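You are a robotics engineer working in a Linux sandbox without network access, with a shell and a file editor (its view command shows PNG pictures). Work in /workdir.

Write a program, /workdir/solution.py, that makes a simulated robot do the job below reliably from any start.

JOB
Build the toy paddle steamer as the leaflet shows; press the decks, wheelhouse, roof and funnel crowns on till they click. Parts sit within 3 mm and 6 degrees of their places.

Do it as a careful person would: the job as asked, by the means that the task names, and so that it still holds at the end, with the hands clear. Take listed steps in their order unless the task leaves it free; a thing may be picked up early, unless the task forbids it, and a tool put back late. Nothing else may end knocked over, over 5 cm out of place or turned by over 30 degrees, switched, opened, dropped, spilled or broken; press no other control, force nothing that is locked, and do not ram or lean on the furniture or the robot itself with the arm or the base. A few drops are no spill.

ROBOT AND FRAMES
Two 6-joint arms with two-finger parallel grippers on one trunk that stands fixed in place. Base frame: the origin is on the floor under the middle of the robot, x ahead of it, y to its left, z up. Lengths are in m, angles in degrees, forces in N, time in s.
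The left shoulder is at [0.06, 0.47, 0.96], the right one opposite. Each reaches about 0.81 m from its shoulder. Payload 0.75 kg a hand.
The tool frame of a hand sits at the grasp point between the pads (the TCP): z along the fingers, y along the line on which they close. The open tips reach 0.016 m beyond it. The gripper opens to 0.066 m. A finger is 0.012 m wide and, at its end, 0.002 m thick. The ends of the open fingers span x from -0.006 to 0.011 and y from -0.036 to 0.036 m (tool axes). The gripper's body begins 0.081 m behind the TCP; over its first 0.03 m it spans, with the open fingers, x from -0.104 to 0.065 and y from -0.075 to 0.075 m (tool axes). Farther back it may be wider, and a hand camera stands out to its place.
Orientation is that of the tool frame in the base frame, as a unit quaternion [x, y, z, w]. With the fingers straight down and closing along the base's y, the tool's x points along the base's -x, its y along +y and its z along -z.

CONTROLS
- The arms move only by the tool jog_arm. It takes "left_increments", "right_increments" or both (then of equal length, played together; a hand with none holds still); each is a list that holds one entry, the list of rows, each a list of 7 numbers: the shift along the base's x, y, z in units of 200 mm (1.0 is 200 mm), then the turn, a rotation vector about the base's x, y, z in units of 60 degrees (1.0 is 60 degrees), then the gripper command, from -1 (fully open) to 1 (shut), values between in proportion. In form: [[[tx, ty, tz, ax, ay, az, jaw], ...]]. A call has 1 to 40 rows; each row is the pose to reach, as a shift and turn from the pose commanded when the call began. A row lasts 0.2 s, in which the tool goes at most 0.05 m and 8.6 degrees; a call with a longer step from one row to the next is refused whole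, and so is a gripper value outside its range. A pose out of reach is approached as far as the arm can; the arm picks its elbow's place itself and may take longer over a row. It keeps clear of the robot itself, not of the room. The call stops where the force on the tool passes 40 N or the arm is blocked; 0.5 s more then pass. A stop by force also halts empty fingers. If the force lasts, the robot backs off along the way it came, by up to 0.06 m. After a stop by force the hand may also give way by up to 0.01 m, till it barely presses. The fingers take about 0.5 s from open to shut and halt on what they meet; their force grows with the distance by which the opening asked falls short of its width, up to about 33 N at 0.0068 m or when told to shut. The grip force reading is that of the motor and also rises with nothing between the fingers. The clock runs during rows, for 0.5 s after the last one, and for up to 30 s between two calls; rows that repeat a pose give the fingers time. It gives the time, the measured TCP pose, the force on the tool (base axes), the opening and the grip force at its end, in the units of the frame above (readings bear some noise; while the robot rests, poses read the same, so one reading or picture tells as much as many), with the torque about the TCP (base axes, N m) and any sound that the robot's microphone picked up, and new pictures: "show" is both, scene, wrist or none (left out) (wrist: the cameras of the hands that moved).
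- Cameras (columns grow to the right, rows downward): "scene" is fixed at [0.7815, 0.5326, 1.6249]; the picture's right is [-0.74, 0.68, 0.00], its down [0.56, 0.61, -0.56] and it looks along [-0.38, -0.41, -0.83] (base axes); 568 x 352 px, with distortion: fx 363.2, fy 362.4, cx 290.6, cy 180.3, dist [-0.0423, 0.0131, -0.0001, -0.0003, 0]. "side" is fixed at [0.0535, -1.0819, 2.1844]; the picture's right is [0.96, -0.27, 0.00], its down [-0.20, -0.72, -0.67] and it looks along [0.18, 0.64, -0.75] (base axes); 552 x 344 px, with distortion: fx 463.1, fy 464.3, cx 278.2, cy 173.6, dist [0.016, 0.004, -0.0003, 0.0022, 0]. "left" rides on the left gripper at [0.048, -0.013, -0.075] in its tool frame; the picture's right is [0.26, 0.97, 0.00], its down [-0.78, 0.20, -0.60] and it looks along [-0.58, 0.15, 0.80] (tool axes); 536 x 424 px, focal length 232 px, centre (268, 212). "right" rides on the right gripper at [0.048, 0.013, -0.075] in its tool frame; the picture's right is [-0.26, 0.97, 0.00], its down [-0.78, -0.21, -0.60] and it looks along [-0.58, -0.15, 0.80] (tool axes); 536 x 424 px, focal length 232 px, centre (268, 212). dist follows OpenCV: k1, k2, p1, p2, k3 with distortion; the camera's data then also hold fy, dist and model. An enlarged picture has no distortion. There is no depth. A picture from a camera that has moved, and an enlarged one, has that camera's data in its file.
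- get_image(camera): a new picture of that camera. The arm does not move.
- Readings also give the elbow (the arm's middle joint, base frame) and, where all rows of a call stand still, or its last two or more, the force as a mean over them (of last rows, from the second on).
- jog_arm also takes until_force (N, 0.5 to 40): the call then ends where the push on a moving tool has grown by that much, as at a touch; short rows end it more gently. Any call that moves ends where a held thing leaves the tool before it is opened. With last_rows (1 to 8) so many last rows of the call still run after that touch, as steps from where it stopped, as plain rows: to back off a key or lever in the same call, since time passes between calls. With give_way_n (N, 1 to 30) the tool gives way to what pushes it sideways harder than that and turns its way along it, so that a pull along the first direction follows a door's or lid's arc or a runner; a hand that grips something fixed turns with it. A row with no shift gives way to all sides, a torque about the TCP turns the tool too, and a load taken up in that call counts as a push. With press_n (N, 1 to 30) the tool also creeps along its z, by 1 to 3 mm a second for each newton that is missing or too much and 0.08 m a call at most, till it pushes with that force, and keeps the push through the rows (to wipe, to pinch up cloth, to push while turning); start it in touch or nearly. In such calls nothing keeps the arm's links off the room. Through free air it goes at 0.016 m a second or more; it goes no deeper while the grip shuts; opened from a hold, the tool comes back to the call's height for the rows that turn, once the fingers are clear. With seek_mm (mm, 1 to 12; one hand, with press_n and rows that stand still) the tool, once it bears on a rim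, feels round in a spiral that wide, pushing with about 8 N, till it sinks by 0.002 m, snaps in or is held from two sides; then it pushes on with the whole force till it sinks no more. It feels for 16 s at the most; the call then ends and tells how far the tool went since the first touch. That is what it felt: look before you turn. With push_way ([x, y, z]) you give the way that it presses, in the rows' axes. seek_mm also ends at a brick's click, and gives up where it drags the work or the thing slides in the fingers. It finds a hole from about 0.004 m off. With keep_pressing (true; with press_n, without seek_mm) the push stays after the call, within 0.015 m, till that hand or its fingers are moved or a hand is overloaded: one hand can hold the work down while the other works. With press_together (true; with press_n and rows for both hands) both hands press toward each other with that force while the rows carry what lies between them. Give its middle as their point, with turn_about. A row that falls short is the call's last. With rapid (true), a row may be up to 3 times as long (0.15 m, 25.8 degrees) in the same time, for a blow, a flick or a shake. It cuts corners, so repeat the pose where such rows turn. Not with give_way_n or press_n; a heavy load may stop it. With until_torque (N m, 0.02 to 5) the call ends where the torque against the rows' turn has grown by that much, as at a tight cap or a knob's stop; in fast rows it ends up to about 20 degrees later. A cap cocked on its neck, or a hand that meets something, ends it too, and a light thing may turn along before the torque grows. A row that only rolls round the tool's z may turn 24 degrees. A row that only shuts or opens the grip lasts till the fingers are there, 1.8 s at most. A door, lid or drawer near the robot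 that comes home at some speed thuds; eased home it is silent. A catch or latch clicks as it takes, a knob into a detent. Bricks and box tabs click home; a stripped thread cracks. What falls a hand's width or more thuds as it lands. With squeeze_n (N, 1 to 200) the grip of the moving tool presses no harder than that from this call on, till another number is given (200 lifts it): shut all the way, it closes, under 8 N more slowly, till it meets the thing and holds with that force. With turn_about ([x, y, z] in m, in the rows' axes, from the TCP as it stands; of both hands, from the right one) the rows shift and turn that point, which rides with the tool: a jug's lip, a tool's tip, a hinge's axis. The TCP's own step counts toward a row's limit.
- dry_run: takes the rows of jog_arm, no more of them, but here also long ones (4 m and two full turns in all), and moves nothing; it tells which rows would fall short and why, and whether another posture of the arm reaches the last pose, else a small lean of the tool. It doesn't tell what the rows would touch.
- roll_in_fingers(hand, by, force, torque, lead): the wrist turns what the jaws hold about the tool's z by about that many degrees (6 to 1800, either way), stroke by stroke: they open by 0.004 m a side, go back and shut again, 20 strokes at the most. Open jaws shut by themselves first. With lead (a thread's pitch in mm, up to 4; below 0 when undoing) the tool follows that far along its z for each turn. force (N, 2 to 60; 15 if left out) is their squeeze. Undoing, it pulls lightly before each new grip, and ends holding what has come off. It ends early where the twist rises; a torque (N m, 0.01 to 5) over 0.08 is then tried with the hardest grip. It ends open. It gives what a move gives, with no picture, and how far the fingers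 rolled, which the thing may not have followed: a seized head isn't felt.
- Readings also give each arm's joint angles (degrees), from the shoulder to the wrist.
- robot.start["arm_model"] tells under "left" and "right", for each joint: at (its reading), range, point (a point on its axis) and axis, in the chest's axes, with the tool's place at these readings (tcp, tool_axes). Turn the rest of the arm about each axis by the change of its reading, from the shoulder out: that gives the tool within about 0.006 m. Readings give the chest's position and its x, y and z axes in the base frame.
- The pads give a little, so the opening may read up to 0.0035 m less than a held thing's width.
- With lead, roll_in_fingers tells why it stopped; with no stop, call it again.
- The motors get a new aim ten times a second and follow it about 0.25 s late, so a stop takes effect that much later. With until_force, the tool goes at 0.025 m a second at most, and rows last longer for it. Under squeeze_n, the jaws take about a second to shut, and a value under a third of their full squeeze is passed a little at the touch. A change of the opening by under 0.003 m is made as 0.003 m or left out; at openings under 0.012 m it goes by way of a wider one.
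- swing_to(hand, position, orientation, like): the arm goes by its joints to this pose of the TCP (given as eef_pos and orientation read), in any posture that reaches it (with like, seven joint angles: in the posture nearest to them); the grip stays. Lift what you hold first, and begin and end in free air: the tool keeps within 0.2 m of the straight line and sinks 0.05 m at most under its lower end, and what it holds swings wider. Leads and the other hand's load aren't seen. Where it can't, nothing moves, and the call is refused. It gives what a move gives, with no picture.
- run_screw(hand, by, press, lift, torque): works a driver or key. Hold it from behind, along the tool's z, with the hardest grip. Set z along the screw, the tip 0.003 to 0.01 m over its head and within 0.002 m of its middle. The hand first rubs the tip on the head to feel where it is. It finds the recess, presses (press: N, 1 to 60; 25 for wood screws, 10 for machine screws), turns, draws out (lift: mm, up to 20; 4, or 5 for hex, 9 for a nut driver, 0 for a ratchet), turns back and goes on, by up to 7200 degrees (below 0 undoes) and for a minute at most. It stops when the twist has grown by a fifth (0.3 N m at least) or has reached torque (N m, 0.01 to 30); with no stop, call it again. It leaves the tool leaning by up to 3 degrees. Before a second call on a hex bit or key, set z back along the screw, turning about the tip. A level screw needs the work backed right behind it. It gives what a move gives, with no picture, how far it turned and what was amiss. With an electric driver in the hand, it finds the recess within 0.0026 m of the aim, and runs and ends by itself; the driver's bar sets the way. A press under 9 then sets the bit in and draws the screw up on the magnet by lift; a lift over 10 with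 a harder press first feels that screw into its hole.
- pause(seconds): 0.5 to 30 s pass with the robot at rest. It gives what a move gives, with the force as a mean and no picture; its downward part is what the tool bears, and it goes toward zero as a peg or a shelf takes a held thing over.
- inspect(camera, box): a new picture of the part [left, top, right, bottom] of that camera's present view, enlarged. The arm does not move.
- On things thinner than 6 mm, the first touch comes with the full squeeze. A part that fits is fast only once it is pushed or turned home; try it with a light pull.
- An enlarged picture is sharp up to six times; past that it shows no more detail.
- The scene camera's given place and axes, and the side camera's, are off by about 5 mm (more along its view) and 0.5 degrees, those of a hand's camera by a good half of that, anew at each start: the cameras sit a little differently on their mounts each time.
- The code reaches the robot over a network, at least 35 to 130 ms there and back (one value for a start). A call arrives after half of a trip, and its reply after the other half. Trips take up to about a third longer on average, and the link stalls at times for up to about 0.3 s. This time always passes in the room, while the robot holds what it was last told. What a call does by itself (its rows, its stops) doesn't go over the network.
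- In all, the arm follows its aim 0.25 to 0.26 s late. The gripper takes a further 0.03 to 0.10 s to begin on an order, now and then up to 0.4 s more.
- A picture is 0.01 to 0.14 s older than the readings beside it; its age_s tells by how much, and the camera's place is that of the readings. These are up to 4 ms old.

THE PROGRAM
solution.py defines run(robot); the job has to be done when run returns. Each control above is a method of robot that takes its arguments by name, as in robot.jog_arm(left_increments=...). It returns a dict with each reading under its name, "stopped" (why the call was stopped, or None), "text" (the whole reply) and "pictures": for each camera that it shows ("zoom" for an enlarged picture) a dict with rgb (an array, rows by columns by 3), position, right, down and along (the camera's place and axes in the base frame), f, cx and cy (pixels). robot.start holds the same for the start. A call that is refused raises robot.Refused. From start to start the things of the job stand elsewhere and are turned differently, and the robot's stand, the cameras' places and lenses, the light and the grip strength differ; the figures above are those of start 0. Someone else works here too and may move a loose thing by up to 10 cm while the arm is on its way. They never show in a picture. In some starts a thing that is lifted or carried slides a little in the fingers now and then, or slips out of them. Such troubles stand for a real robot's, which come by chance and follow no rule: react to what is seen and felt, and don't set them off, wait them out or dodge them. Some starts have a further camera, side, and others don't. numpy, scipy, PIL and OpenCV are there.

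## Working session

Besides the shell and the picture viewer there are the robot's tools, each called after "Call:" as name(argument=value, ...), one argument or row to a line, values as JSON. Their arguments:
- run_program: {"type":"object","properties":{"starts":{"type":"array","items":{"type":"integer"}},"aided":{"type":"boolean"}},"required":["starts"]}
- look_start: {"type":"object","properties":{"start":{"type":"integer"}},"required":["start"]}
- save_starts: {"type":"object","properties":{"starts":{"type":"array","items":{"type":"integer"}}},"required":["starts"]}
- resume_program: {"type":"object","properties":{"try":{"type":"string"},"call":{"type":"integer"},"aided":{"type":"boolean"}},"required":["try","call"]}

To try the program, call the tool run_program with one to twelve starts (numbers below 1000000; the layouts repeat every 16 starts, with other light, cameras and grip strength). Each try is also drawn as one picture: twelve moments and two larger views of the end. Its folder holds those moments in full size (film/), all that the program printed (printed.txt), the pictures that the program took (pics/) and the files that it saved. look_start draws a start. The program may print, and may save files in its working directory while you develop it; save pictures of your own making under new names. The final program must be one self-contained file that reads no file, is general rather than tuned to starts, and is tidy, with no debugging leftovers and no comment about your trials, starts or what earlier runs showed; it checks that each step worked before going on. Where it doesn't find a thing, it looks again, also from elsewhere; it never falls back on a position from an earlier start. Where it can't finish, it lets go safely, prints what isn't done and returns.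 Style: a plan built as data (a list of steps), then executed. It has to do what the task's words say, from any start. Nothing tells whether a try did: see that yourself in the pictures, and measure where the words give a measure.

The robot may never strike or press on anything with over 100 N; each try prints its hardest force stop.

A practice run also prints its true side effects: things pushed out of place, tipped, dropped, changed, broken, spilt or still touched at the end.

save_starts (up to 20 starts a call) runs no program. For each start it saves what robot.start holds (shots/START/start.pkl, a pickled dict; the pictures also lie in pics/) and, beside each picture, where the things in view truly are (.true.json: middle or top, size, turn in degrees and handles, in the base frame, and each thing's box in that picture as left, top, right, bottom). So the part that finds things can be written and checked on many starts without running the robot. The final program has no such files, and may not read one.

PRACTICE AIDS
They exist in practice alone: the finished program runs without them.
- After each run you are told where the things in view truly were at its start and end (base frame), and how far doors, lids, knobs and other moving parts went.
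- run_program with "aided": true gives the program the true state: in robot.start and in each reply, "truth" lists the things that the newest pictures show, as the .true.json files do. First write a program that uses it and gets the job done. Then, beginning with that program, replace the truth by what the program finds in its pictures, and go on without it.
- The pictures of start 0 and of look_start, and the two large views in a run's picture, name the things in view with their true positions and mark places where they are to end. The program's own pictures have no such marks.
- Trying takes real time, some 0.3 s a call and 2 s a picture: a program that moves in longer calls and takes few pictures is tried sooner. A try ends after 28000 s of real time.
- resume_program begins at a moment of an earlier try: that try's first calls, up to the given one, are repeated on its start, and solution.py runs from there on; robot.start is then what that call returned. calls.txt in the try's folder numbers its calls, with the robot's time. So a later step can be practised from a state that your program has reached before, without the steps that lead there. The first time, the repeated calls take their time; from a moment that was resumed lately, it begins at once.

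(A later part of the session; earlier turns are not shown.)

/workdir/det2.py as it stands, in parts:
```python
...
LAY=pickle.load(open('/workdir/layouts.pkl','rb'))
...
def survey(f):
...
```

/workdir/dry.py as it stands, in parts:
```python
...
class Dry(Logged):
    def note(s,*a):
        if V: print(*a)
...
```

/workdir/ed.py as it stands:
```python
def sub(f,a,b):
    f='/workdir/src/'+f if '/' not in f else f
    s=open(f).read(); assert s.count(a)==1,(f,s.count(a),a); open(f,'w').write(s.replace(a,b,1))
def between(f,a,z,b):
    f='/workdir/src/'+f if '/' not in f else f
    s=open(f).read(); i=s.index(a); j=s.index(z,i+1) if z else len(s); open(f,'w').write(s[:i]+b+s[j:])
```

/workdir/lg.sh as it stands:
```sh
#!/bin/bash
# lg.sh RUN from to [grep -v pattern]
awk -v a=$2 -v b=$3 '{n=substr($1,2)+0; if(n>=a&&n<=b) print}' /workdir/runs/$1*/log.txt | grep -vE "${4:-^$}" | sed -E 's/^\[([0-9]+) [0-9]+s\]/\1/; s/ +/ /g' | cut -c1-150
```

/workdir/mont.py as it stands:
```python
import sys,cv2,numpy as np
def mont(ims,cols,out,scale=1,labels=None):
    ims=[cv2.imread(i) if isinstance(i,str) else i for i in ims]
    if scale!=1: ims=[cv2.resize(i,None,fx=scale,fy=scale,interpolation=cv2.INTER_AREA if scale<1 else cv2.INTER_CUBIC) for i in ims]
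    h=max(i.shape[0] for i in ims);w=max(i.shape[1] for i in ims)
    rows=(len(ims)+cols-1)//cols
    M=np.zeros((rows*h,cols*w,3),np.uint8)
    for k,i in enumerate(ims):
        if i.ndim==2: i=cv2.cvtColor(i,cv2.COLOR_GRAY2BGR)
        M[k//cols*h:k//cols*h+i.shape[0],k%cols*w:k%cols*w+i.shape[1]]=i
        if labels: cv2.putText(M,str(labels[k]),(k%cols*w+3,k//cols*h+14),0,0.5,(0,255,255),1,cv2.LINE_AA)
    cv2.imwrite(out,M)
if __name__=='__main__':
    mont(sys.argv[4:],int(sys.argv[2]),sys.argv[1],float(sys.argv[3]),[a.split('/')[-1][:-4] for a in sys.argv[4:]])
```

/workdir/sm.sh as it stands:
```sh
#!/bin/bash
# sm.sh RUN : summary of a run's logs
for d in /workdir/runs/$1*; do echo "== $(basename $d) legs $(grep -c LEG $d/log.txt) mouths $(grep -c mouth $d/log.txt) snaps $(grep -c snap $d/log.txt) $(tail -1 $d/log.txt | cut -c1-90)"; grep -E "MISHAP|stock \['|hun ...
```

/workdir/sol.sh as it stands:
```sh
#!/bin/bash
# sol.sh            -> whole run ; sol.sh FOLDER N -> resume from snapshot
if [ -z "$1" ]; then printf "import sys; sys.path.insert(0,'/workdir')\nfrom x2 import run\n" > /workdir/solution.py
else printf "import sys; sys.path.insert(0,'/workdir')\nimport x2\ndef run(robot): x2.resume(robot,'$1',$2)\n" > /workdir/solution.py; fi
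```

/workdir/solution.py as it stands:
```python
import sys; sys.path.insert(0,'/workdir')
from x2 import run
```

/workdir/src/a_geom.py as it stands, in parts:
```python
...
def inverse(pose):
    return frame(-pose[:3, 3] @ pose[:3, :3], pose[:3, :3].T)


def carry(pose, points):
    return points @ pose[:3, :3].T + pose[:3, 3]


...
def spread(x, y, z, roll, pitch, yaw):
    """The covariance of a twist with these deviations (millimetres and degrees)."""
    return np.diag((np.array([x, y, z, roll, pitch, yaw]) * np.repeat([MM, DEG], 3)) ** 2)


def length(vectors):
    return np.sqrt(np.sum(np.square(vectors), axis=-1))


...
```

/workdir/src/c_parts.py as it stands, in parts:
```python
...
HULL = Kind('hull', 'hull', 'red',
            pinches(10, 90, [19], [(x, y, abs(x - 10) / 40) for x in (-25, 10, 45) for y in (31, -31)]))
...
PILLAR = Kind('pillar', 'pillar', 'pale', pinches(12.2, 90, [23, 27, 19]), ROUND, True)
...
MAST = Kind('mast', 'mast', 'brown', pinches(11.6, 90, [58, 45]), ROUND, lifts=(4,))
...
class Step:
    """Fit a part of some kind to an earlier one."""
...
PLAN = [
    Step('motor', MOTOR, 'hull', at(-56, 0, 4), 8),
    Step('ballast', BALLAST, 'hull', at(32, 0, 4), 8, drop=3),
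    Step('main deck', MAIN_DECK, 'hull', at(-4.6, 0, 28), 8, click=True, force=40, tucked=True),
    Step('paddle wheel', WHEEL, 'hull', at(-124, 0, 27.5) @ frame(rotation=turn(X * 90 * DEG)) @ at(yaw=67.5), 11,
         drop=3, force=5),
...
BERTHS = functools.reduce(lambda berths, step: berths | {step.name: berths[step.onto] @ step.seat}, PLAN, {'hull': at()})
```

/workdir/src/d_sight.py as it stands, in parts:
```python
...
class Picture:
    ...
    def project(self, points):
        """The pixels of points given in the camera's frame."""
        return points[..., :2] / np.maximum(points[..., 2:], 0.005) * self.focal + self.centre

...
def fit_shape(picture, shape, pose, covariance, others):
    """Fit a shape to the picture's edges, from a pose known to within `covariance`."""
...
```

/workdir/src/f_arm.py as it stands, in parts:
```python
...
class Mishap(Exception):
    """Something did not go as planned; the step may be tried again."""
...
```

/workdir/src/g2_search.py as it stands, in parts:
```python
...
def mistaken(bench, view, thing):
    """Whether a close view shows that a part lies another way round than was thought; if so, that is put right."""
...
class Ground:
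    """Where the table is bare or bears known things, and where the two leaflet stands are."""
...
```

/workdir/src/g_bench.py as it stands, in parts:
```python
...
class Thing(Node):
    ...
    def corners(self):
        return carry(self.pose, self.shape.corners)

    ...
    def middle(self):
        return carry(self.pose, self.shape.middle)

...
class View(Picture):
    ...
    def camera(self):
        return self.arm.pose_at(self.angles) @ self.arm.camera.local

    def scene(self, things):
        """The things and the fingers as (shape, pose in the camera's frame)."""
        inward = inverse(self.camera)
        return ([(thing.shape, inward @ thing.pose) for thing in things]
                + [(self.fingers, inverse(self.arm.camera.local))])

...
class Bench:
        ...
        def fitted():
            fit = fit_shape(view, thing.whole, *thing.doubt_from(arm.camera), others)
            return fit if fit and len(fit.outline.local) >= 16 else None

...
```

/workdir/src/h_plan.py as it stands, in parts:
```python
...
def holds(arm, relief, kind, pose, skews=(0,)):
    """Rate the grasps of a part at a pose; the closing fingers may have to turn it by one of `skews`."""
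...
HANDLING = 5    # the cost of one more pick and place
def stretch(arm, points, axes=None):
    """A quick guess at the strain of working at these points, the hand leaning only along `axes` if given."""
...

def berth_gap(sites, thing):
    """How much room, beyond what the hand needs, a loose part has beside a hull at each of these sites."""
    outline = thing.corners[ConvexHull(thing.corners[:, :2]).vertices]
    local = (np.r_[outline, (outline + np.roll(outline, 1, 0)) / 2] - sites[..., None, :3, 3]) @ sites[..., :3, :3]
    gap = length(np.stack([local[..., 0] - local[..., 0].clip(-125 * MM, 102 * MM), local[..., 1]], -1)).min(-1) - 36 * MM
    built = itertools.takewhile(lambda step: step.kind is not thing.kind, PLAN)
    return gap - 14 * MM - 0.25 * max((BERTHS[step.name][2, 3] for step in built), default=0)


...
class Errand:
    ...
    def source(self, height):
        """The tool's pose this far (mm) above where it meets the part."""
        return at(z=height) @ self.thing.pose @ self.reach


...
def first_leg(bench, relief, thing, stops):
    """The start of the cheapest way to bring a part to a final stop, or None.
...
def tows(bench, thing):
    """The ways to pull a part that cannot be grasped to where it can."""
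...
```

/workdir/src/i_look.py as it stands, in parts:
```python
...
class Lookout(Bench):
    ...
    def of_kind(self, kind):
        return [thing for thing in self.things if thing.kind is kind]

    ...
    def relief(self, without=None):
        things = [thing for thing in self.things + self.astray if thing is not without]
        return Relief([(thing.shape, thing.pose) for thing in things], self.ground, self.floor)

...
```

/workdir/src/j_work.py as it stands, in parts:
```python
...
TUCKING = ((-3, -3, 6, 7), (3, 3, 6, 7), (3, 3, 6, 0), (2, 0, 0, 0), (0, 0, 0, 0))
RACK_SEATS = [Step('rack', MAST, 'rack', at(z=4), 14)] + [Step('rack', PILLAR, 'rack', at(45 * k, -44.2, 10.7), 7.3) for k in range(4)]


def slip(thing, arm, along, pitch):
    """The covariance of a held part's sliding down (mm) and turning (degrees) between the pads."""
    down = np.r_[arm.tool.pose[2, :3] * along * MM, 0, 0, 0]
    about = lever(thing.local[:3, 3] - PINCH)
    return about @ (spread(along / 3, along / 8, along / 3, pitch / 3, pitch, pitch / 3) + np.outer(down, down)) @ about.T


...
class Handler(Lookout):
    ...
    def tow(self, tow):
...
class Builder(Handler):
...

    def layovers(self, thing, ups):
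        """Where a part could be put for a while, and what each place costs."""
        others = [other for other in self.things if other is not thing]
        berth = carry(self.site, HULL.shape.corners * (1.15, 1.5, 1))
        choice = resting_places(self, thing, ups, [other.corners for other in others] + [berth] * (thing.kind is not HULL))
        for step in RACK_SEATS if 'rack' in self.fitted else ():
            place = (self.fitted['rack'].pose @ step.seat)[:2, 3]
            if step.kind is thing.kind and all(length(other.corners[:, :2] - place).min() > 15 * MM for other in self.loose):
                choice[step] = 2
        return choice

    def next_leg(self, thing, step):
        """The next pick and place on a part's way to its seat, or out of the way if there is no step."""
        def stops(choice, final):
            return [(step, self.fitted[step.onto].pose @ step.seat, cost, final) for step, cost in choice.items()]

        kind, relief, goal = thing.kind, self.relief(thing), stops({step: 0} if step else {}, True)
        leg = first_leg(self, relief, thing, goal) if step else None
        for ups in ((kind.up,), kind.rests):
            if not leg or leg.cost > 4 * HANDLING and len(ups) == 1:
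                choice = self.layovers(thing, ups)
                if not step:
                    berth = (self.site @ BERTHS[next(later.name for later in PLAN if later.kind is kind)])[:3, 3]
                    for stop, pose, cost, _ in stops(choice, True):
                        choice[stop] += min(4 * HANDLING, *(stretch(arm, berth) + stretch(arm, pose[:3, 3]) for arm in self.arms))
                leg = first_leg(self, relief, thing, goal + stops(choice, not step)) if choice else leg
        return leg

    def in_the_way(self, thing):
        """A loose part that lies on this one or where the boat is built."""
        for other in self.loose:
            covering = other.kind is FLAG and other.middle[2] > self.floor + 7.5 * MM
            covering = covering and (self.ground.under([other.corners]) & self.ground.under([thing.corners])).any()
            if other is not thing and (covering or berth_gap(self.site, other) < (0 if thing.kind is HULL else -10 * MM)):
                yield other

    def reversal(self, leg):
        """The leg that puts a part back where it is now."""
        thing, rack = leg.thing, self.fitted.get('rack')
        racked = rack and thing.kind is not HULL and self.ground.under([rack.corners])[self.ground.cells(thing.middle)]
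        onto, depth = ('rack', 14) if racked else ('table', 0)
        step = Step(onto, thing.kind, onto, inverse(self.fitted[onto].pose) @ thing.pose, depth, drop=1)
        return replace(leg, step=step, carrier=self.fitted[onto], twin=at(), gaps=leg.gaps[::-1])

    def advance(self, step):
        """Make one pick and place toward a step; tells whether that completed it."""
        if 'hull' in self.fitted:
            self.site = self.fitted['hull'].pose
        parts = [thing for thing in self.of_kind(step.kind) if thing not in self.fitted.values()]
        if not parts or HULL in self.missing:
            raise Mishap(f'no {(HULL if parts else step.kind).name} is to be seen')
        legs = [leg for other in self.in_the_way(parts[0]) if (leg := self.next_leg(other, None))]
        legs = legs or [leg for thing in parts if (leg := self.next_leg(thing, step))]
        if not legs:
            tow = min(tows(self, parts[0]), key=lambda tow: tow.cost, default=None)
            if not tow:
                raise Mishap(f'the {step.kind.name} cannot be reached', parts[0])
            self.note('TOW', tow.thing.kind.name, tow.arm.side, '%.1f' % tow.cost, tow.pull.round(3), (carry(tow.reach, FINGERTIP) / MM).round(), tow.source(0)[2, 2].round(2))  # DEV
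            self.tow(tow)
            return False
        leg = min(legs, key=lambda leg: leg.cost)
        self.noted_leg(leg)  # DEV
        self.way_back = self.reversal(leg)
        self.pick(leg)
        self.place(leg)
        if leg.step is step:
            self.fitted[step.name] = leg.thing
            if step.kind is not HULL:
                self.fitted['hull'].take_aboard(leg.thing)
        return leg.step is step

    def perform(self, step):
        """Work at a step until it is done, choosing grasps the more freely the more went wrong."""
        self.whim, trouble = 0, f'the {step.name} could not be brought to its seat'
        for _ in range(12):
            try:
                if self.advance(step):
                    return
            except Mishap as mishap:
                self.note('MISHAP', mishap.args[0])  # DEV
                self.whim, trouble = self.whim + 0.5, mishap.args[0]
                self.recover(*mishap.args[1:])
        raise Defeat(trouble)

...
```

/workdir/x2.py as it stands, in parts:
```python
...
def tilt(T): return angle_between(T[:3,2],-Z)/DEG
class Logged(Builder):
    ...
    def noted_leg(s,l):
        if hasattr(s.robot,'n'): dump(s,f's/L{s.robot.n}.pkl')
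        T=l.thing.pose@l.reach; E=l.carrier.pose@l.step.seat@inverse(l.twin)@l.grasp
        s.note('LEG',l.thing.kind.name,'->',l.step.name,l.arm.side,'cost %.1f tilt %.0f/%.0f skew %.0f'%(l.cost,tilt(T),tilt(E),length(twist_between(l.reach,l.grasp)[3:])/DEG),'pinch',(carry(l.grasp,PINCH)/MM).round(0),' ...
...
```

```bash
cd /workdir && cat > t32.py <<'EOF'
from det2 import *
b=survey('016_start4'); print([(t['name'],t['centre'],{k:v for k,v in t.items() if k not in('name','centre','box')}) for t in LAY[4] if 'flag' in t['name']])
P=[np.array(t['centre']) for t in LAY[4] if 'flag' in t['name']][0]; ims=[]
for v in sorted(b.views,key=lambda v:length(v.camera[:3,3]-P))[:6]:
    c=v.project(carry(inverse(v.camera),P)); ims.append(cv2.resize(cv2.getRectSubPix((v.rgb[...,::-1].clip(0,1)*255).astype(np.uint8),(140,110),tuple(c)),None,fx=2.3,fy=2.3))
mont(ims,3,'v/a.png')
for a in b.notes:
    if a[1]=='flag': print(a)
EOF
python t32.py
```

```text
[('boat flag', [0.705, 0.172, 0.749], {'size': [0.038, 0.012, 0.018], 'yaw': 93.0, 'tilt': 54, 'foot_top_z': [0.734, 0.765]})]
('adopt', 'flag', 0, 'least 0.58', array([0.52, 0.5 , 0.53]), array([0.707, 0.175, 0.745]), array([0., 0., 1.]))
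('adopt', 'flag', 0, 'least 0.58', array([0.53, 0.57, 0.59, 0.51]), array([0.714, 0.183, 0.74 ]), array([-0.02, -0.02,  1.  ]))
('adopt', 'flag', 0, 'least 0.58', array([0.32, 0.38, 0.44]), array([0.711, 0.175, 0.745]), array([0., 0., 1.]))
('adopt', 'flag', 0, 'least 0.58', array([0.36, 0.23, 0.25, 0.23]), array([0.708, 0.17 , 0.746]), array([0., 0., 1.]))
('adopt', 'flag', 0, 'least 0.58', array([0.38, 0.44, 0.38, 0.33]), array([0.717, 0.179, 0.74 ]), array([0., 0., 1.]))
('adopt', 'flag', 0, 'least 0.58', array([0.35, 0.26, 0.12]), array([0.699, 0.163, 0.75 ]), array([0., 0., 1.]))
('adopt', 'flag', 0, 'least 0.58', array([0.47, 0.13, 0.14, 0.06]), array([0.693, 0.154, 0.758]), array([0., 0., 1.]))
('adopt', 'flag', 0, 'least 0.58', array([0.24, 0.16, 0.07, 0.05]), array([0.691, 0.146, 0.76 ]), array([0., 0., 1.]))
('adopt', 'flag', 0, 'least 0.58', array([0.45, 0.35, 0.33, 0.34, 0.24]), array([0.711, 0.192, 0.746]), array([ 0.15, -0.99,  0.  ]))
('adopt', 'flag', 1, 'least 0.58', array([0.38, 0.37, 0.31, 0.43]), array([0.717, 0.185, 0.741]), array([0.15, 0.  , 0.99]))
('adopt', 'flag', 1, 'least 0.58', array([0.08, 0.33, 0.08, 0.12, 0.08]), array([0.741, 0.199, 0.746]), array([-0.15, -0.99, -0.  ]))
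('adopt', 'flag', 1, 'least 0.58', array([0.11, 0.17, 0.11, 0.15, 0.12]), array([0.736, 0.206, 0.759]), array([-0.15,  0.  , -0.99]))
('adopt', 'flag', 0, 'least 0.58', array([0.45, 0.4 , 0.41, 0.25]), array([0.708, 0.186, 0.747]), array([ 0.17, -0.99, -0.01]))
('adopt', 'flag', 1, 'least 0.58', array([0.4 , 0.37, 0.38, 0.27]), array([0.715, 0.181, 0.741]), array([ 0.17, -0.01,  0.99]))
('adopt', 'flag', 1, 'least 0.58', array([0.06, 0.17, 0.11, 0.06, 0.14]), array([0.735, 0.2  , 0.746]), array([-0.17, -0.99,  0.01]))
('adopt', 'flag', 1, 'least 0.58', array([0.1 , 0.13, 0.23, 0.11, 0.13]), array([0.728, 0.206, 0.759]), array([-0.17, -0.01, -0.99]))
('adopt', 'flag', 0, 'least 0.58', array([0.39, 0.4 , 0.55, 0.7 ]), array([0.716, 0.19 , 0.747]), array([ 0.2 , -0.98,  0.  ]))
('adopt', 'flag', 1, 'least 0.58', array([0.51, 0.39, 0.47, 0.32]), array([0.714, 0.182, 0.741]), array([0.19, 0.  , 0.98]))
('adopt', 'flag', 1, 'least 0.58', array([0.39, 0.04, 0.39, 0.32, 0.13]), array([0.742, 0.177, 0.746]), array([-0.19, -0.98, -0.  ]))
('adopt', 'flag', 1, 'least 0.58', array([0.12, 0.18, 0.14, 0.16, 0.13]), array([0.742, 0.186, 0.758]), array([-0.19,  0.  , -0.98]))
('adopt', 'flag', 0, 'least 0.58', array([0.49, 0.51, 0.57, 0.52]), array([0.714, 0.184, 0.74 ]), array([-0.01, -0.02,  1.  ]))
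('adopt', 'flag', 1, 'least 0.58', array([0.49, 0.55, 0.57, 0.84]), array([0.708, 0.185, 0.746]), array([-0.01,  1.  ,  0.03]))
('adopt', 'flag', 1, 'least 0.58', array([0.2 , 0.28, 0.21, 0.22]), array([0.711, 0.159, 0.758]), array([ 0.01, -0.02, -1.  ]))
('adopt', 'flag', 1, 'least 0.58', array([0.18, 0.16, 0.18, 0.15]), array([0.72 , 0.158, 0.747]), array([ 0.01,  1.  , -0.02]))
('adopt', 'flag', 0, 'least 0.58', array([0.56, 0.59, 0.48, 0.56]), array([0.715, 0.182, 0.74 ]), array([-0.02, -0.05,  1.  ]))
('adopt', 'flag', 1, 'least 0.58', array([0.37, 0.6 , 0.49, 0.63]), array([0.711, 0.184, 0.746]), array([0.01, 1.  , 0.05]))
('adopt', 'flag', 1, 'least 0.58', array([0.23, 0.26, 0.17]), array([0.701, 0.159, 0.758]), array([ 0.01, -0.04, -1.  ]))
('adopt', 'flag', 1, 'least 0.58', array([0.37, 0.22, 0.26, 0.12]), array([0.709, 0.154, 0.747]), array([ 0.01,  1.  , -0.04]))
('adopt', 'flag', 0, 'least 0.58', array([0.4 , 0.39, 0.32, 0.45]), array([0.718, 0.182, 0.74 ]), array([-0.  , -0.01,  1.  ]))
('adopt', 'flag', 1, 'least 0.58', array([0.27, 0.46, 0.37, 0.86]), array([0.713, 0.19 , 0.746]), array([0.  , 1.  , 0.01]))
('adopt', 'flag', 1, 'least 0.58', array([0.22, 0.36, 0.27]), array([0.693, 0.176, 0.758]), array([ 0.  , -0.01, -1.  ]))
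('adopt', 'flag', 1, 'least 0.58', array([0.25, 0.31, 0.48]), array([0.696, 0.167, 0.747]), array([ 0.  ,  1.  , -0.01]))
('adopt', 'flag', 0, 'least 0.58', array([0.54, 0.37, 0.41, 0.54]), array([0.717, 0.174, 0.747]), array([ 0.2 , -0.98, -0.02]))
('adopt', 'flag', 1, 'least 0.58', array([0.46, 0.33, 0.38, 0.39]), array([0.721, 0.182, 0.741]), array([ 0.2 , -0.02,  0.98]))
('adopt', 'flag', 1, 'least 0.58', array([0.29, 0.14, 0.14, 0.19]), array([0.697, 0.197, 0.746]), array([-0.2 , -0.98,  0.02]))
('adopt', 'flag', 1, 'least 0.58', array([0.41, 0.26, 0.28, 0.17]), array([0.693, 0.189, 0.758]), array([-0.2 , -0.02, -0.98]))
('adopt', 'flag', 0, 'least 0.58', array([0.56, 0.31, 0.36, 0.8 , 0.04]), array([0.717, 0.188, 0.746]), array([ 0.18, -0.98,  0.02]))
('adopt', 'flag', 1, 'least 0.58', array([0.49, 0.41, 0.43, 0.61]), array([0.713, 0.183, 0.741]), array([0.19, 0.  , 0.98]))
('adopt', 'flag', 1, 'least 0.58', array([0.26, 0.07, 0.22, 0.09]), array([0.737, 0.165, 0.747]), array([-0.18, -0.98, -0.02]))
('adopt', 'flag', 1, 'least 0.58', array([0.05, 0.13, 0.14, 0.11]), array([0.741, 0.173, 0.759]), array([-0.18,  0.02, -0.98]))
('adopt', 'flag', 0, 'least 0.58', array([0.45, 0.4 , 0.43, 0.44]), array([0.707, 0.183, 0.754]), array([ 0.03, -0.85, -0.52]))
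('adopt', 'flag', 1, 'least 0.58', array([0.58, 0.67, 0.5 , 0.61]), array([0.708, 0.185, 0.744]), array([-0.02, -0.74,  0.67]))
('adopt', 'flag', 1, 'least 0.58', array([0.48, 0.11, 0.29, 0.16, 0.18]), array([0.733, 0.195, 0.745]), array([-0.03, -0.85,  0.52]))
('adopt', 'flag', 1, 'least 0.58', array([0.71, 0.81, 0.64, 0.8 ]), array([0.719, 0.182, 0.757]), array([ 0.22, -0.48, -0.85]))
```

View /workdir/v/a.png

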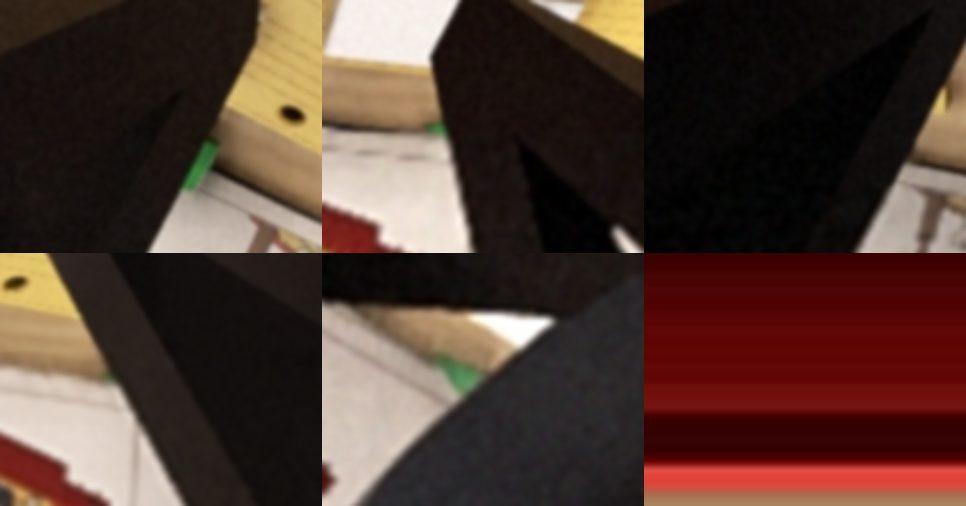

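```bash
cd /workdir && cat > t32.py <<'EOF'
from det2 import *
b=survey('016_start4'); t=b.of_kind(FLAG)[0]
P=t.middle; ims=[]; print(P,carry(inverse(b.ground.stands),P-Z*b.floor))
for v in sorted(b.views,key=lambda v:length(v.camera[:3,3]-P)):
    F=fit_shape(v,t.shape,inverse(v.camera)@t.pose,spread(.5,.5,.5,1,1,1),v.scene(o for o in b.things if o is not t))
    if not F or len(F.outline.local)<20: continue
    c=v.project(carry(inverse(v.camera),P)); im=cv2.resize(cv2.getRectSubPix((v.rgb[...,::-1].clip(0,1)*255).astype(np.uint8),(110,90),tuple(c)),None,fx=3,fy=3)
    for p in (v.project(carry(F.pose,F.outline.local))-c+(55,45))*3: cv2.circle(im,tuple(p.astype(int).tolist()),1,(255,0,255),-1)
    ims.append(im)
mont(ims[:3],3,'v/a.png')
for a in b.arms: h=holds(a,b.relief(t),FLAG,t.pose,SKEWS); print(h.costs.min())
b.things.remove(b.of_kind(MAST)[0]);b.things.remove(b.of_kind(MAIN_DECK)[0])
for a in b.arms: h=holds(a,b.relief(t),FLAG,t.pose,SKEWS); print(h.costs.min())
print([(round(x.cost),round(length(x.pull)/MM),round(tilt(x.source(0)))) for x in tows(b,t)])
EOF
python t32.py
```

```text
[0.713 0.172 0.746] [-0.01   0.324  0.006]
12.402691806193374
inf
12.402691806193374
inf
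[]
```

View /workdir/v/a.png

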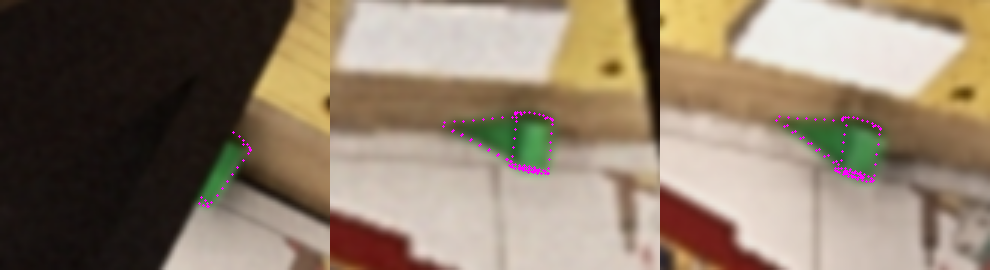

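```bash
cd /workdir && cat > e1.py <<'EOF'
from ed import *
between('j_work.py',"RACK_SEATS = ","\n\n\ndef slip(","""RACK_SEATS = [Step('rack', MAST, 'rack', at(z=4), 14)] + [
    Step('rack', kind, 'rack', at(45 * k, -44.2, 10.7), 7.3) for kind in (PILLAR, MAST) for k in range(4)]""")
between('j_work.py',"    def next_leg(","    def in_the_way(",'''    def next_leg(self, thing, step):
        """The next pick and place on a part's way to its seat, if there is one."""
        relief, goal = self.relief(thing), self.stops({step: 0}, True)
        leg = first_leg(self, relief, thing, goal)
        for ups, dearest in (((thing.kind.up,), 4 * HANDLING), (thing.kind.rests, np.inf)):
            if not leg or leg.cost > dearest:
                leg = first_leg(self, relief, thing, goal + self.stops(self.layovers(thing, ups), False))
        return leg

    def leg_aside(self, thing, other):
        """A pick and place that takes a part out of another's way, if there is one."""
        berth = (self.site @ BERTHS[next(step.name for step in PLAN if step.kind is thing.kind)])[:3, 3]
        for ups in ((thing.kind.up,), thing.kind.rests):
            choice = self.layovers(thing, ups)
            for step, pose, _, _ in self.stops(choice, True):
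                choice[step] += min(4 * HANDLING, *(stretch(arm, berth) + stretch(arm, pose[:3, 3]) for arm in self.arms))
                choice[step] += 20 * hindrance(carry(pose, thing.shape.corners), other) * (other.kind is not HULL)
            if choice and (leg := first_leg(self, self.relief(thing), thing, self.stops(choice, True))):
                return leg
        return None

''')
sub('j_work.py',"    def layovers(",'''    def stops(self, choice, final):
        return [(step, self.fitted[step.onto].pose @ step.seat, cost, final) for step, cost in choice.items()]

    def layovers(''')
sub('h_plan.py',"def berth_gap(",'''def hindrance(corners, thing):
    """How steeply something with these corners rises beside a part."""
    return np.max((corners[:, 2] - thing.middle[2]) / (length((corners - thing.middle)[:, :2]) + 10 * MM)).clip(0)


def berth_gap(''')
between('j_work.py',"    def advance(","        self.noted_leg(leg)",'''    def next_errand(self, step):
        """What to do next toward a step: clear the way, carry the part, pull it within reach or make room for that."""
        parts = [thing for thing in self.of_kind(step.kind) if thing not in self.fitted.values()]
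        if not parts or HULL in self.missing:
            raise Mishap(f'no {(HULL if parts else step.kind).name} is to be seen')
        part = parts[0]
        neighbours = sorted(set(self.loose) - {part}, key=lambda other: -hindrance(other.corners, part))
        for errands in ((self.leg_aside(other, part) for other in self.in_the_way(part)),
                        (self.next_leg(thing, step) for thing in parts),
                        tows(self, part),
                        (self.leg_aside(other, part) for other in neighbours[:1] if hindrance(other.corners, part) > 0.2)):
            if errand := min(filter(None, errands), key=lambda errand: errand.cost, default=None):
                return errand
        raise Mishap(f'the {step.kind.name} cannot be reached', part)

    def advance(self, step):
        """Run one errand toward a step; tells whether that completed it."""
        if 'hull' in self.fitted:
            self.site = self.fitted['hull'].pose
        leg = self.next_errand(step)
''')
sub('j_work.py',"        self.way_back = self.reversal(leg)\n","""        if isinstance(leg, Tow):
            self.tow(leg)
            return False
        self.way_back = self.reversal(leg)
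""")
sub('j_work.py',"        for _ in range(12):","        for _ in range(16):")
sub('./x2.py',"        T=l.thing.pose@l.reach; E=","""        if isinstance(l,Tow): return s.note('LEG TOW',l.thing.kind.name,l.arm.side,'%.1f'%l.cost,l.pull.round(3),(carry(l.reach,FINGERTIP)/MM).round(),round(tilt(l.source(0))))
        T=l.thing.pose@l.reach; E=""")
EOF
python e1.py; (python dry.py 0 1 2 3 4 5 6 7 > v/d0.txt 2>&1 &  python dry.py 8 9 10 11 12 13 14 15 > v/d1.txt 2>&1; wait); cat v/d0.txt v/d1.txt
```

```text
0 15s 22 legs  padd>:r7/7 crow>:r8/5 ball>:l8/5 hull:l7/10 ball:l15/0 roof:r12/20
1 13s 26 legs  padd>:r7/8 moto>:r7/5 ball>:r10/20 pill>:l11/10 hull:r6/5 ball:r15/0 flag>:l11/20 main>:l41/35 main:r21/30
2 10s 24 legs  padd>:r8/2 ball>:r16/5 hull:r7/15 moto>:l21/5 moto:r15/15 ball:r15/0 flag>:l9/10 main:l15/20
3 10s 25 legs  funn>:r7/5 padd>:r8/7 pill>:l12/5 hull:r6/5 ball:r15/0 main>:l31/35 crow:r13/20 flag>:l29/40
TOW 24.978301179971986 [-0.03  0.01 -0.  ] [-0.06  0.04  0.  ] 35.0
4 19s 26 legs  roof>:r7/5 padd>:r7/8 pill>:l9/10 ball>:l10/5 hull>:r15/10 hull:r6/5 moto:l16/15 ball:l16/0 mast>:l21/5 main>:l47/55 main:r23/30
5 12s 25 legs  padd>:r7/3 crow>:r9/5 salo>:r9/10 hull:r6/5 ball>:r36/25 ball:r15/0 main:l20/30 flag>:l14/15
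6 10s 24 legs  padd>:r8/7 hull:r6/10 moto>:l23/5 moto:r14/15 ball>:r31/5 ball:r15/0 flag>:l9/5 main:l24/30 padd:r13/13 salo:l16/35 crow:l13/30
7 7s 23 legs  padd>:r7/8 funn>:l7/5 moto>:l8/5 hull:l6/0 ball:l16/0 funn:l13/30
8 18s 23 legs  padd>:r7/8 ball>:r8/5 hull:r6/5 ball:r15/0 main:l13/20 flag>:l16/25
9 10s 24 legs  funn>:r9/5 moto>:l9/5 hull:l8/15 ball:l15/0 padd:l13/13 whee>:r47/45 flag>:l53/50
10 11s 26 legs  roof>:r7/5 moto>:r7/5 padd>:r8/8 pill>:l11/10 hull:r7/10 ball:r16/15 main>:l62/30 main>:l34/5 main:l22/35 salo:l21/30
11 8s 25 legs  padd>:r7/3 pill>:l9/5 roof>:r9/5 hull>:r15/10 hull:r6/5 moto>:l28/15 moto:l14/15 ball:l15/0
12 7s 24 legs  padd>:r7/7 ball>:l8/5 hull>:r17/20 hull:r6/5 moto>:r32/40 ball:l17/0 pill:l13/30
13 12s 25 legs  moto>:r9/5 ball>:l10/0 hull:r17/15 moto>:r31/5 moto:l22/20 ball:l15/0 padd:l19/32 uppe>:r17/15 whee>:r14/5
14 12s 25 legs  roof>:r7/5 padd>:r8/7 salo>:l9/5 hull:r6/5 moto>:r24/35 ball:r15/0 flag>:l9/10 pill:l12/25
15 10s 24 legs  whee>:r7/5 padd>:r7/8 ball>:r9/10 moto>:r9/15 hull:r7/10 ball:r15/0 funn:r12/20
```

```bash
cd /workdir
cp -r src old/src_ctx8a; ./sol.sh
```

```text
(no output)
```

Call:
run_program(
  starts=[36,42,38,41],
)

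```text
start 36: the program ran to its end; ended at 2233 s after 2468 calls; force stops 0; side effects: none; picture: runs/038_start36/film.png
truly, at the start (base frame, m): boat hull middle [0.567, -0.097, 0.767], turned -100.0 degrees; ballast bar middle [0.417, 0.06, 0.75], turned -124.0 degrees; clockwork motor middle [0.42, 0.255, 0.753], turned -32.0 degrees; paddle wheel middle [0.425, -0.098, 0.766], turned -98.0 degrees; deck pillar middle [0.394, 0.173, 0.763], turned 171.0 degrees; deck pillar middle [0.508, 0.048, 0.763], turned -148.0 degrees; deck pillar middle [0.427, 0.001, 0.763], turned 26.0 degrees; deck pillar middle [0.455, -0.043, 0.763], turned -110.0 degrees; boat funnel middle [0.589, -0.278, 0.765], turned 164.0 degrees; boat funnel middle [0.534, -0.287, 0.765], turned 77.0 degrees; boat saloon middle [0.479, 0.309, 0.755], turned 172.0 degrees; boat mast middle [0.556, 0.232, 0.794], turned -94.0 degrees; boat flag middle [0.705, 0.172, 0.749], turned 93.0 degrees; life ring middle [0.548, 0.102, 0.772], turned -94.0 degrees; main deck middle [0.641, 0.147, 0.751], turned -99.0 degrees; funnel crown middle [0.354, -0.438, 0.749], turned -143.0 degrees
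truly, at the end (base frame, m): boat hull middle [0.376, 0.001, 0.767], turned 91.0 degrees; ballast bar middle [0.376, 0.032, 0.754], turned -89.0 degrees; clockwork motor middle [0.377, -0.055, 0.757], turned 91.0 degrees; paddle wheel middle [0.434, -0.62, 0.766], turned -97.0 degrees; deck pillar middle [0.394, 0.173, 0.763], turned 171.0 degrees; deck pillar middle [0.506, 0.046, 0.763], turned -146.0 degrees; deck pillar middle [0.515, 0.235, 0.774], turned 113.0 degrees; deck pillar middle [0.51, -0.107, 0.749], turned 147.0 degrees; boat funnel middle [0.589, -0.278, 0.765], turned 164.0 degrees; boat funnel middle [0.534, -0.287, 0.765], turned 77.0 degrees; boat saloon middle [0.479, 0.309, 0.755], turned 172.0 degrees; boat mast middle [0.441, 0.211, 0.749], turned 54.0 degrees; boat flag middle [0.705, 0.172, 0.749], turned 93.0 degrees; life ring middle [0.534, 0.099, 0.772], turned -103.0 degrees; main deck middle [0.467, -0.022, 0.764], turned 1.0 degrees; funnel crown middle [0.354, -0.438, 0.749], turned -143.0 degrees
Stopped: the rack is not where it was. Not done: main deck, paddle wheel, saloon, aft port pillar, aft starboard pillar, forward port pillar, forward starboard pillar, upper deck, aft funnel, forward funnel, wheelhouse, aft crown, forward crown, roof, mast, life ring, flag

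start 42: the program ran to its end; ended at 1234 s after 1247 calls; force stops 0; side effects: none; picture: runs/038_start42/film.png
truly, at the start (base frame, m): boat hull middle [0.587, -0.136, 0.762], turned -79.0 degrees; ballast bar middle [0.475, -0.046, 0.745], turned -166.0 degrees; clockwork motor middle [0.407, -0.111, 0.748], turned 47.0 degrees; paddle wheel middle [0.455, -0.178, 0.761], turned -93.0 degrees; deck pillar middle [0.427, 0.259, 0.758], turned 56.0 degrees; deck pillar middle [0.438, 0.014, 0.758], turned -2.0 degrees; deck pillar middle [0.531, 0.044, 0.758], turned -171.0 degrees; deck pillar middle [0.421, -0.036, 0.758], turned 102.0 degrees; boat funnel middle [0.533, -0.36, 0.76], turned -170.0 degrees; boat funnel middle [0.459, -0.345, 0.76], turned -142.0 degrees; boat saloon middle [0.541, 0.105, 0.75], turned -96.0 degrees; boat mast middle [0.483, 0.177, 0.789], turned -105.0 degrees; boat flag middle [0.444, 0.17, 0.765], turned -141.0 degrees; life ring middle [0.45, 0.051, 0.767], turned -105.0 degrees; main deck middle [0.638, 0.144, 0.746], turned -93.0 degrees; funnel crown middle [0.439, -0.43, 0.744], turned 11.0 degrees
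truly, at the end (base frame, m): boat hull middle [0.44, -0.092, 0.762], turned 140.0 degrees; ballast bar middle [0.417, -0.072, 0.749], turned 139.0 degrees; clockwork motor middle [0.483, -0.129, 0.752], turned -40.0 degrees; paddle wheel middle [0.535, -0.173, 0.765], turned 140.0 degrees; deck pillar middle [0.391, -0.075, 0.787], turned 114.0 degrees; deck pillar middle [0.415, -0.046, 0.787], turned -179.0 degrees; boat funnel middle [0.45, -0.101, 0.829], turned 163.0 degrees; boat funnel middle [0.476, -0.123, 0.829], turned 112.0 degrees; boat saloon middle [0.448, -0.099, 0.786], turned -40.0 degrees; boat mast middle [0.37, -0.032, 0.807], turned -113.0 degrees; boat flag middle [0.443, 0.171, 0.765], turned -141.0 degrees; life ring middle [0.362, -0.01, 0.783], turned -103.0 degrees; main deck middle [0.444, -0.096, 0.774], turned 140.0 degrees; funnel crown middle [0.45, -0.101, 0.851], turned -128.0 degrees; funnel crown middle [0.476, -0.123, 0.851], turned -170.0 degrees; upper deck middle [0.448, -0.099, 0.81], turned 139.0 degrees
Stopped: the life ring cannot be reached. Not done: life ring, flag

start 38: the program ran to its end; ended at 1915 s after 1741 calls; force stops 0; side effects: none; picture: runs/038_start38/film.png
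truly, at the start (base frame, m): boat hull middle [0.505, -0.033, 0.755], turned -93.0 degrees; ballast bar middle [0.343, 0.03, 0.738], turned -1.0 degrees; clockwork motor middle [0.411, 0.085, 0.741], turned 177.0 degrees; paddle wheel middle [0.371, -0.048, 0.755], turned -93.0 degrees; deck pillar middle [0.309, 0.094, 0.751], turned -60.0 degrees; deck pillar middle [0.586, 0.125, 0.751], turned 124.0 degrees; deck pillar middle [0.442, 0.121, 0.751], turned -71.0 degrees; deck pillar middle [0.349, 0.008, 0.751], turned 13.0 degrees; boat funnel middle [0.337, -0.351, 0.753], turned -38.0 degrees; boat funnel middle [0.281, -0.218, 0.753], turned -68.0 degrees; boat saloon middle [0.48, 0.217, 0.744], turned -84.0 degrees; boat mast middle [0.395, 0.282, 0.782], turned -103.0 degrees; boat flag middle [0.553, 0.276, 0.757], turned -7.0 degrees; life ring middle [0.366, 0.155, 0.76], turned -103.0 degrees; main deck middle [0.573, 0.289, 0.74], turned -97.0 degrees; funnel crown middle [0.432, 0.027, 0.738], turned -63.0 degrees
truly, at the end (base frame, m): boat hull middle [0.355, -0.019, 0.755], turned 160.0 degrees; ballast bar middle [0.325, -0.008, 0.742], turned 159.0 degrees; clockwork motor middle [0.407, -0.039, 0.745], turned 160.0 degrees; paddle wheel middle [0.471, -0.062, 0.759], turned 160.0 degrees; deck pillar middle [0.413, -0.061, 0.78], turned -143.0 degrees; deck pillar middle [0.315, 0.016, 0.78], turned 148.0 degrees; deck pillar middle [0.302, -0.019, 0.78], turned -72.0 degrees; boat funnel middle [0.367, -0.024, 0.822], turned 176.0 degrees; boat funnel middle [0.399, -0.036, 0.822], turned 177.0 degrees; boat saloon middle [0.364, -0.023, 0.78], turned -21.0 degrees; boat mast middle [0.269, 0.013, 0.8], turned 9.0 degrees; boat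 flag middle [0.281, 0.009, 0.838], turned 160.0 degrees; life ring middle [0.244, 0.022, 0.771], turned 176.0 degrees; main deck middle [0.359, -0.021, 0.768], turned 159.0 degrees; funnel crown middle [0.367, -0.024, 0.844], turned -34.0 degrees; funnel crown middle [0.399, -0.036, 0.844], turned -110.0 degrees

start 41: the program ran to its end; ended at 886 s after 824 calls; force stops 0; side effects: none; picture: runs/038_start41/film.png
truly, at the start (base frame, m): boat hull middle [0.526, 0.036, 0.769], turned -85.0 degrees; ballast bar middle [0.32, 0.118, 0.752], turned -167.0 degrees; clockwork motor middle [0.425, 0.035, 0.755], turned -54.0 degrees; paddle wheel middle [0.429, -0.058, 0.769], turned -87.0 degrees; deck pillar middle [0.37, 0.358, 0.765], turned -51.0 degrees; deck pillar middle [0.277, 0.079, 0.765], turned 103.0 degrees; deck pillar middle [0.261, 0.11, 0.765], turned -58.0 degrees; deck pillar middle [0.275, 0.393, 0.765], turned 82.0 degrees; boat funnel middle [0.63, -0.341, 0.767], turned 44.0 degrees; boat funnel middle [0.343, -0.057, 0.767], turned -31.0 degrees; boat saloon middle [0.389, 0.301, 0.758], turned -76.0 degrees; boat mast middle [0.302, 0.354, 0.796], turned -73.0 degrees; boat flag middle [0.412, 0.324, 0.75], turned -52.0 degrees; life ring middle [0.339, 0.229, 0.774], turned -73.0 degrees; main deck middle [0.462, 0.335, 0.754], turned 115.0 degrees; funnel crown middle [0.42, -0.243, 0.752], turned 66.0 degrees
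truly, at the end (base frame, m): boat hull middle [0.365, 0.031, 0.769], turned -134.0 degrees; ballast bar middle [0.343, 0.008, 0.756], turned -134.0 degrees; clockwork motor middle [0.404, 0.071, 0.76], turned -134.0 degrees; paddle wheel middle [0.452, 0.12, 0.773], turned -134.0 degrees; deck pillar middle [0.399, 0.094, 0.794], turned 93.0 degrees; deck pillar middle [0.427, 0.067, 0.794], turned -133.0 degrees; deck pillar middle [0.345, -0.018, 0.794], turned 13.0 degrees; deck pillar middle [0.318, 0.009, 0.794], turned 40.0 degrees; boat funnel middle [0.375, 0.04, 0.837], turned 148.0 degrees; boat funnel middle [0.398, 0.064, 0.837], turned 35.0 degrees; boat saloon middle [0.373, 0.038, 0.794], turned 46.0 degrees; boat mast middle [0.302, -0.036, 0.814], turned 118.0 degrees; boat flag middle [0.311, -0.026, 0.852], turned -133.0 degrees; life ring middle [0.284, -0.055, 0.785], turned 109.0 degrees; main deck middle [0.369, 0.034, 0.782], turned -134.0 degrees; funnel crown middle [0.375, 0.04, 0.858], turned -176.0 degrees
```

```bash
cd /workdir; ./sm.sh 038 16; grep -hE "LEG|MISTAKEN" runs/038_start36/log.txt | sed 's/real.*//' | cut -c1-140 | head -16
```

```text
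== 038_start36 legs 33 mouths 86 snaps 0 [2467 2229s] hunt []
[238 233s] MISHAP the pillar does not go in
[271 255s] GONE flag [np.float64(0.46966697519552536), np.float64(0.3866146654972687), np.float64(0.37453967607113514), np.float64
[271 255s] hunt []
[376 348s] MISHAP the pillar does not go in
[411 372s] hunt []
[522 469s] MISHAP the pillar does not go in
[555 492s] hunt []
[654 577s] MISHAP the pillar does not go in
[687 599s] hunt []
[793 691s] MISHAP the pillar does not go in
[828 715s] hunt []
[928 801s] MISHAP the pillar does not go in
[961 824s] hunt []
[1066 914s] MISHAP the pillar does not go in
[1099 937s] hunt []
[1205 1028s] MISHAP the pillar does not go in
== 038_start38 legs 34 mouths 53 snaps 6 [1740 1911s] PLACED flag flag [ 0.1 -0.   0.4] [-0.   0.3 -0. ]
[364 408s] MISHAP a place is out of reach
[400 440s] hunt []
[403 448s] MISHAP the main deck is not where it was
[423 462s] hunt []
[612 665s] MISHAP the main deck does not go in
[648 696s] hunt []
[795 857s] MISHAP a place is out of reach
[830 886s] hunt []
[959 1027s] MISHAP a place is out of reach
[993 1055s] hunt []
[1069 1148s] MISHAP a place is out of reach
[1104 1187s] hunt []
[1151 1250s] MISHAP stopped in row 4 (left hand): the held thing left the tool; the commanded pose is now the measured one
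[1173 1270s] hunt []
== 038_start41 legs 23 mouths 24 snaps 6 [823 882s] PLACED flag flag [-0.  -0.3  0.3] [0.3 0.5 0.5]
[787 848s] MISHAP the flag is not in its seat
[807 863s] hunt []
== 038_start42 legs 30 mouths 26 snaps 6 [1246 1230s] hunt []
[120 141s] MISHAP stopped in row 4 (right hand): the held thing left the tool; the commanded pose is now the measured one
[141 152s] hunt []
[196 212s] MISHAP the hull is not where it was
[216 224s] hunt []
[918 981s] MISHAP stopped in row 7 (left hand): the held thing left the tool; the commanded pose is now the measured one
[940 997s] hunt []
[940 997s] MISHAP the life ring cannot be reached
[960 1011s] hunt []
[960 1011s] MISHAP the life ring cannot be reached
[980 1025s] hunt []
[980 1025s] MISHAP the life ring cannot be reached
[1000 1042s] hunt []
[1000 1042s] MISHAP the life ring cannot be reached
[1020 1058s] hunt []
[1020 1058s] MISHAP the life ring cannot be reached
[1040 1073s] hunt []
[67 47s] LEG roof -> table right cost 6.8 tilt 5/5 skew 0 pinch [ 0.  0. 13.] spare [16. 16.] [ 0.47 -0.17] [ 0.45 -0.26] 
[90 92s] LEG paddle wheel -> table right cost 7.0 tilt 3/2 skew 0 pinch [ 4.  9. -0.] spare [16. 16.] [ 0.43 -0.11] [ 0.43 -0.63] 
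[111 118s] LEG ballast -> table left cost 9.3 tilt 5/5 skew 0 pinch [ 0. -0.  7.] spare [16. 16.] [0.42 0.06] [0.46 0.17] 
[137 146s] LEG pillar -> rack left cost 9.7 tilt 10/10 skew 0 pinch [ 0. -0. 23.] spare [16. 16.] [ 0.43 -0.  ] [0.52 0.23] 
[271 255s] LEG pillar -> rack left cost 9.9 tilt 10/10 skew 0 pinch [-0. -0. 17.] spare [16. 16.] [ 0.43 -0.  ] [0.52 0.23] 
[411 372s] LEG pillar -> rack left cost 10.0 tilt 5/5 skew 0 pinch [ 0.  0. 23.] spare [16. 16.] [ 0.44 -0.  ] [0.52 0.23] 
[555 492s] LEG pillar -> rack left cost 11.1 tilt 10/10 skew 0 pinch [-0. -0. 17.] spare [16. 16.] [ 0.44 -0.  ] [0.52 0.23] 
[687 599s] LEG pillar -> rack left cost 10.1 tilt 10/10 skew 0 pinch [ 0. -0. 23.] spare [16. 16.] [ 0.43 -0.  ] [0.52 0.23] 
[828 715s] LEG pillar -> rack left cost 10.4 tilt 15/15 skew 0 pinch [ 0. -0. 23.] spare [16. 16.] [ 0.43 -0.  ] [0.52 0.23] 
[961 824s] LEG pillar -> rack left cost 11.5 tilt 10/10 skew 0 pinch [ 0. -0. 27.] spare [16. 16.] [ 0.43 -0.  ] [0.52 0.23] 
[1099 937s] LEG pillar -> rack left cost 10.6 tilt 15/15 skew 0 pinch [ 0. -0. 17.] spare [16. 16.] [ 0.43 -0.  ] [0.52 0.23] 
[1238 1050s] LEG pillar -> rack left cost 12.9 tilt 10/10 skew 0 pinch [ 0. -0. 27.] spare [16. 16.] [ 0.43 -0.  ] [0.52 0.23] 
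[1371 1158s] LEG pillar -> rack left cost 11.6 tilt 10/10 skew 0 pinch [ 0. -0. 23.] spare [16. 16.] [ 0.43 -0.  ] [0.52 0.23] 
[1507 1269s] LEG pillar -> rack left cost 11.3 tilt 5/5 skew 0 pinch [ 0. -0. 17.] spare [16. 16.] [0.43 0.  ] [0.52 0.23] 
[1543 1313s] LEG hull -> table right cost 19.0 tilt 5/5 skew 0 pinch [ 45. -31.  19.] spare [16. 16.] [ 0.54 -0.15] [ 0.42 -0.12] 
[1567 1352s] LEG hull -> hull right cost 6.7 tilt 5/5 skew 0 pinch [ 10. -31.  19.] spare [16. 16.] [ 0.46 -0.1 ] [ 0.43 -0.01] 
```

```bash
cd /workdir && ./lg.sh 038_start36 146 180 approach; cat ims.py; python ims.py 038_start36 151 154 157
```

```text
147 look pillar 0.84 d0.1/0.2
148 grip 10.399999999999999 12.2
150 look pillar 0.89 d0.7/0.6
150 inhand [-0.3 0. 0.1 0.2 -0.4 -0.4]
152 look rack 0.71 d0.4/0.0; pillar 0.91 d0.1/0.2
154 JUMP rack 0.79>0.52
154 look rack 0.79 d4.2/0.1; pillar 0.95 d0.1/0.2
156 look rack 0.78 d0.4/0.0; pillar 0.87 d0.1/0.1
158 mouth [0.5 0.1 9.1]
159 down 4.6 [0.4 0.5 7.2] F [-0.6, -0.5, 4.1] 
160 push 8 [0.3 0.6 7.1] F [1.8, -1.2, 8.1] 
161 push 13 [0.1 0.3 7.2] F [4.2, -1.6, 10.0] 
163 look pillar 0.87 d0.0/0.1
163 inhand [-0.5 0.1 0.2 0.1 -0.7 -0.3]
165 look rack 0.66 d0.8/0.2; pillar 0.92 d0.1/0.0
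167 look rack 0.76 d0.3/0.1; pillar 0.92 d0.0/0.1
169 look rack 0.77 d0.2/0.0; pillar 0.93 d0.0/0.1
174 mouth [0.2 1.3 9.7]
175 down 6.5 [0.3 1.5 7.6] F [0.4, -0.1, 0.8] 
176 down 3.2 [0.5 2.7 7.7] F [-1.9, -0.1, 6.9] 
177 push 8 [0.5 2.6 7.6] F [0.9, 0.0, 6.3] 
178 push 13 [0.3 2.5 7.6] F [2.0, -0.4, 9.9] 
180 look pillar 0.90 d0.1/0.1
180 inhand [-0.6 0.2 0.3 -0. -0.6 -0.4]
import sys,glob,cv2; from mont import mont
d=glob.glob(f'/workdir/runs/{sys.argv[1]}*')[-1] if sys.argv[1]!='rp' else '/workdir/rp'; N=sys.argv[2:]
mont([cv2.resize(cv2.imread(f'{d}/o/{n}.jpg'),(536,424),interpolation=cv2.INTER_AREA) for n in N],min(3,len(N)) if len(N)!=4 else 2,'/workdir/v/a.png',1,N)[ WARN:0@0.010] global loadsave.cpp:275 findDecoder imread_('/workdir/runs/038_start36/o/151.jpg'): can't open/read file: check file path/integrity
Traceback (most recent call last):
  File "/workdir/ims.py", line 3, in <module>
    mont([cv2.resize(cv2.imread(f'{d}/o/{n}.jpg'),(536,424),interpolation=cv2.INTER_AREA) for n in N],min(3,len(N)) if len(N)!=4 else 2,'/workdir/v/a.png',1,N)
          ~~~~~~~~~~^^^^^^^^^^^^^^^^^^^^^^^^^^^^^^^^^^^^^^^^^^^^^^^^^^^^^^^^^^^^^^^^^^^^^
cv2.error: OpenCV(4.12.0) /io/opencv/modules/imgproc/src/resize.cpp:4208: error: (-215:Assertion failed) !ssize.empty() in function 'resize'
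```

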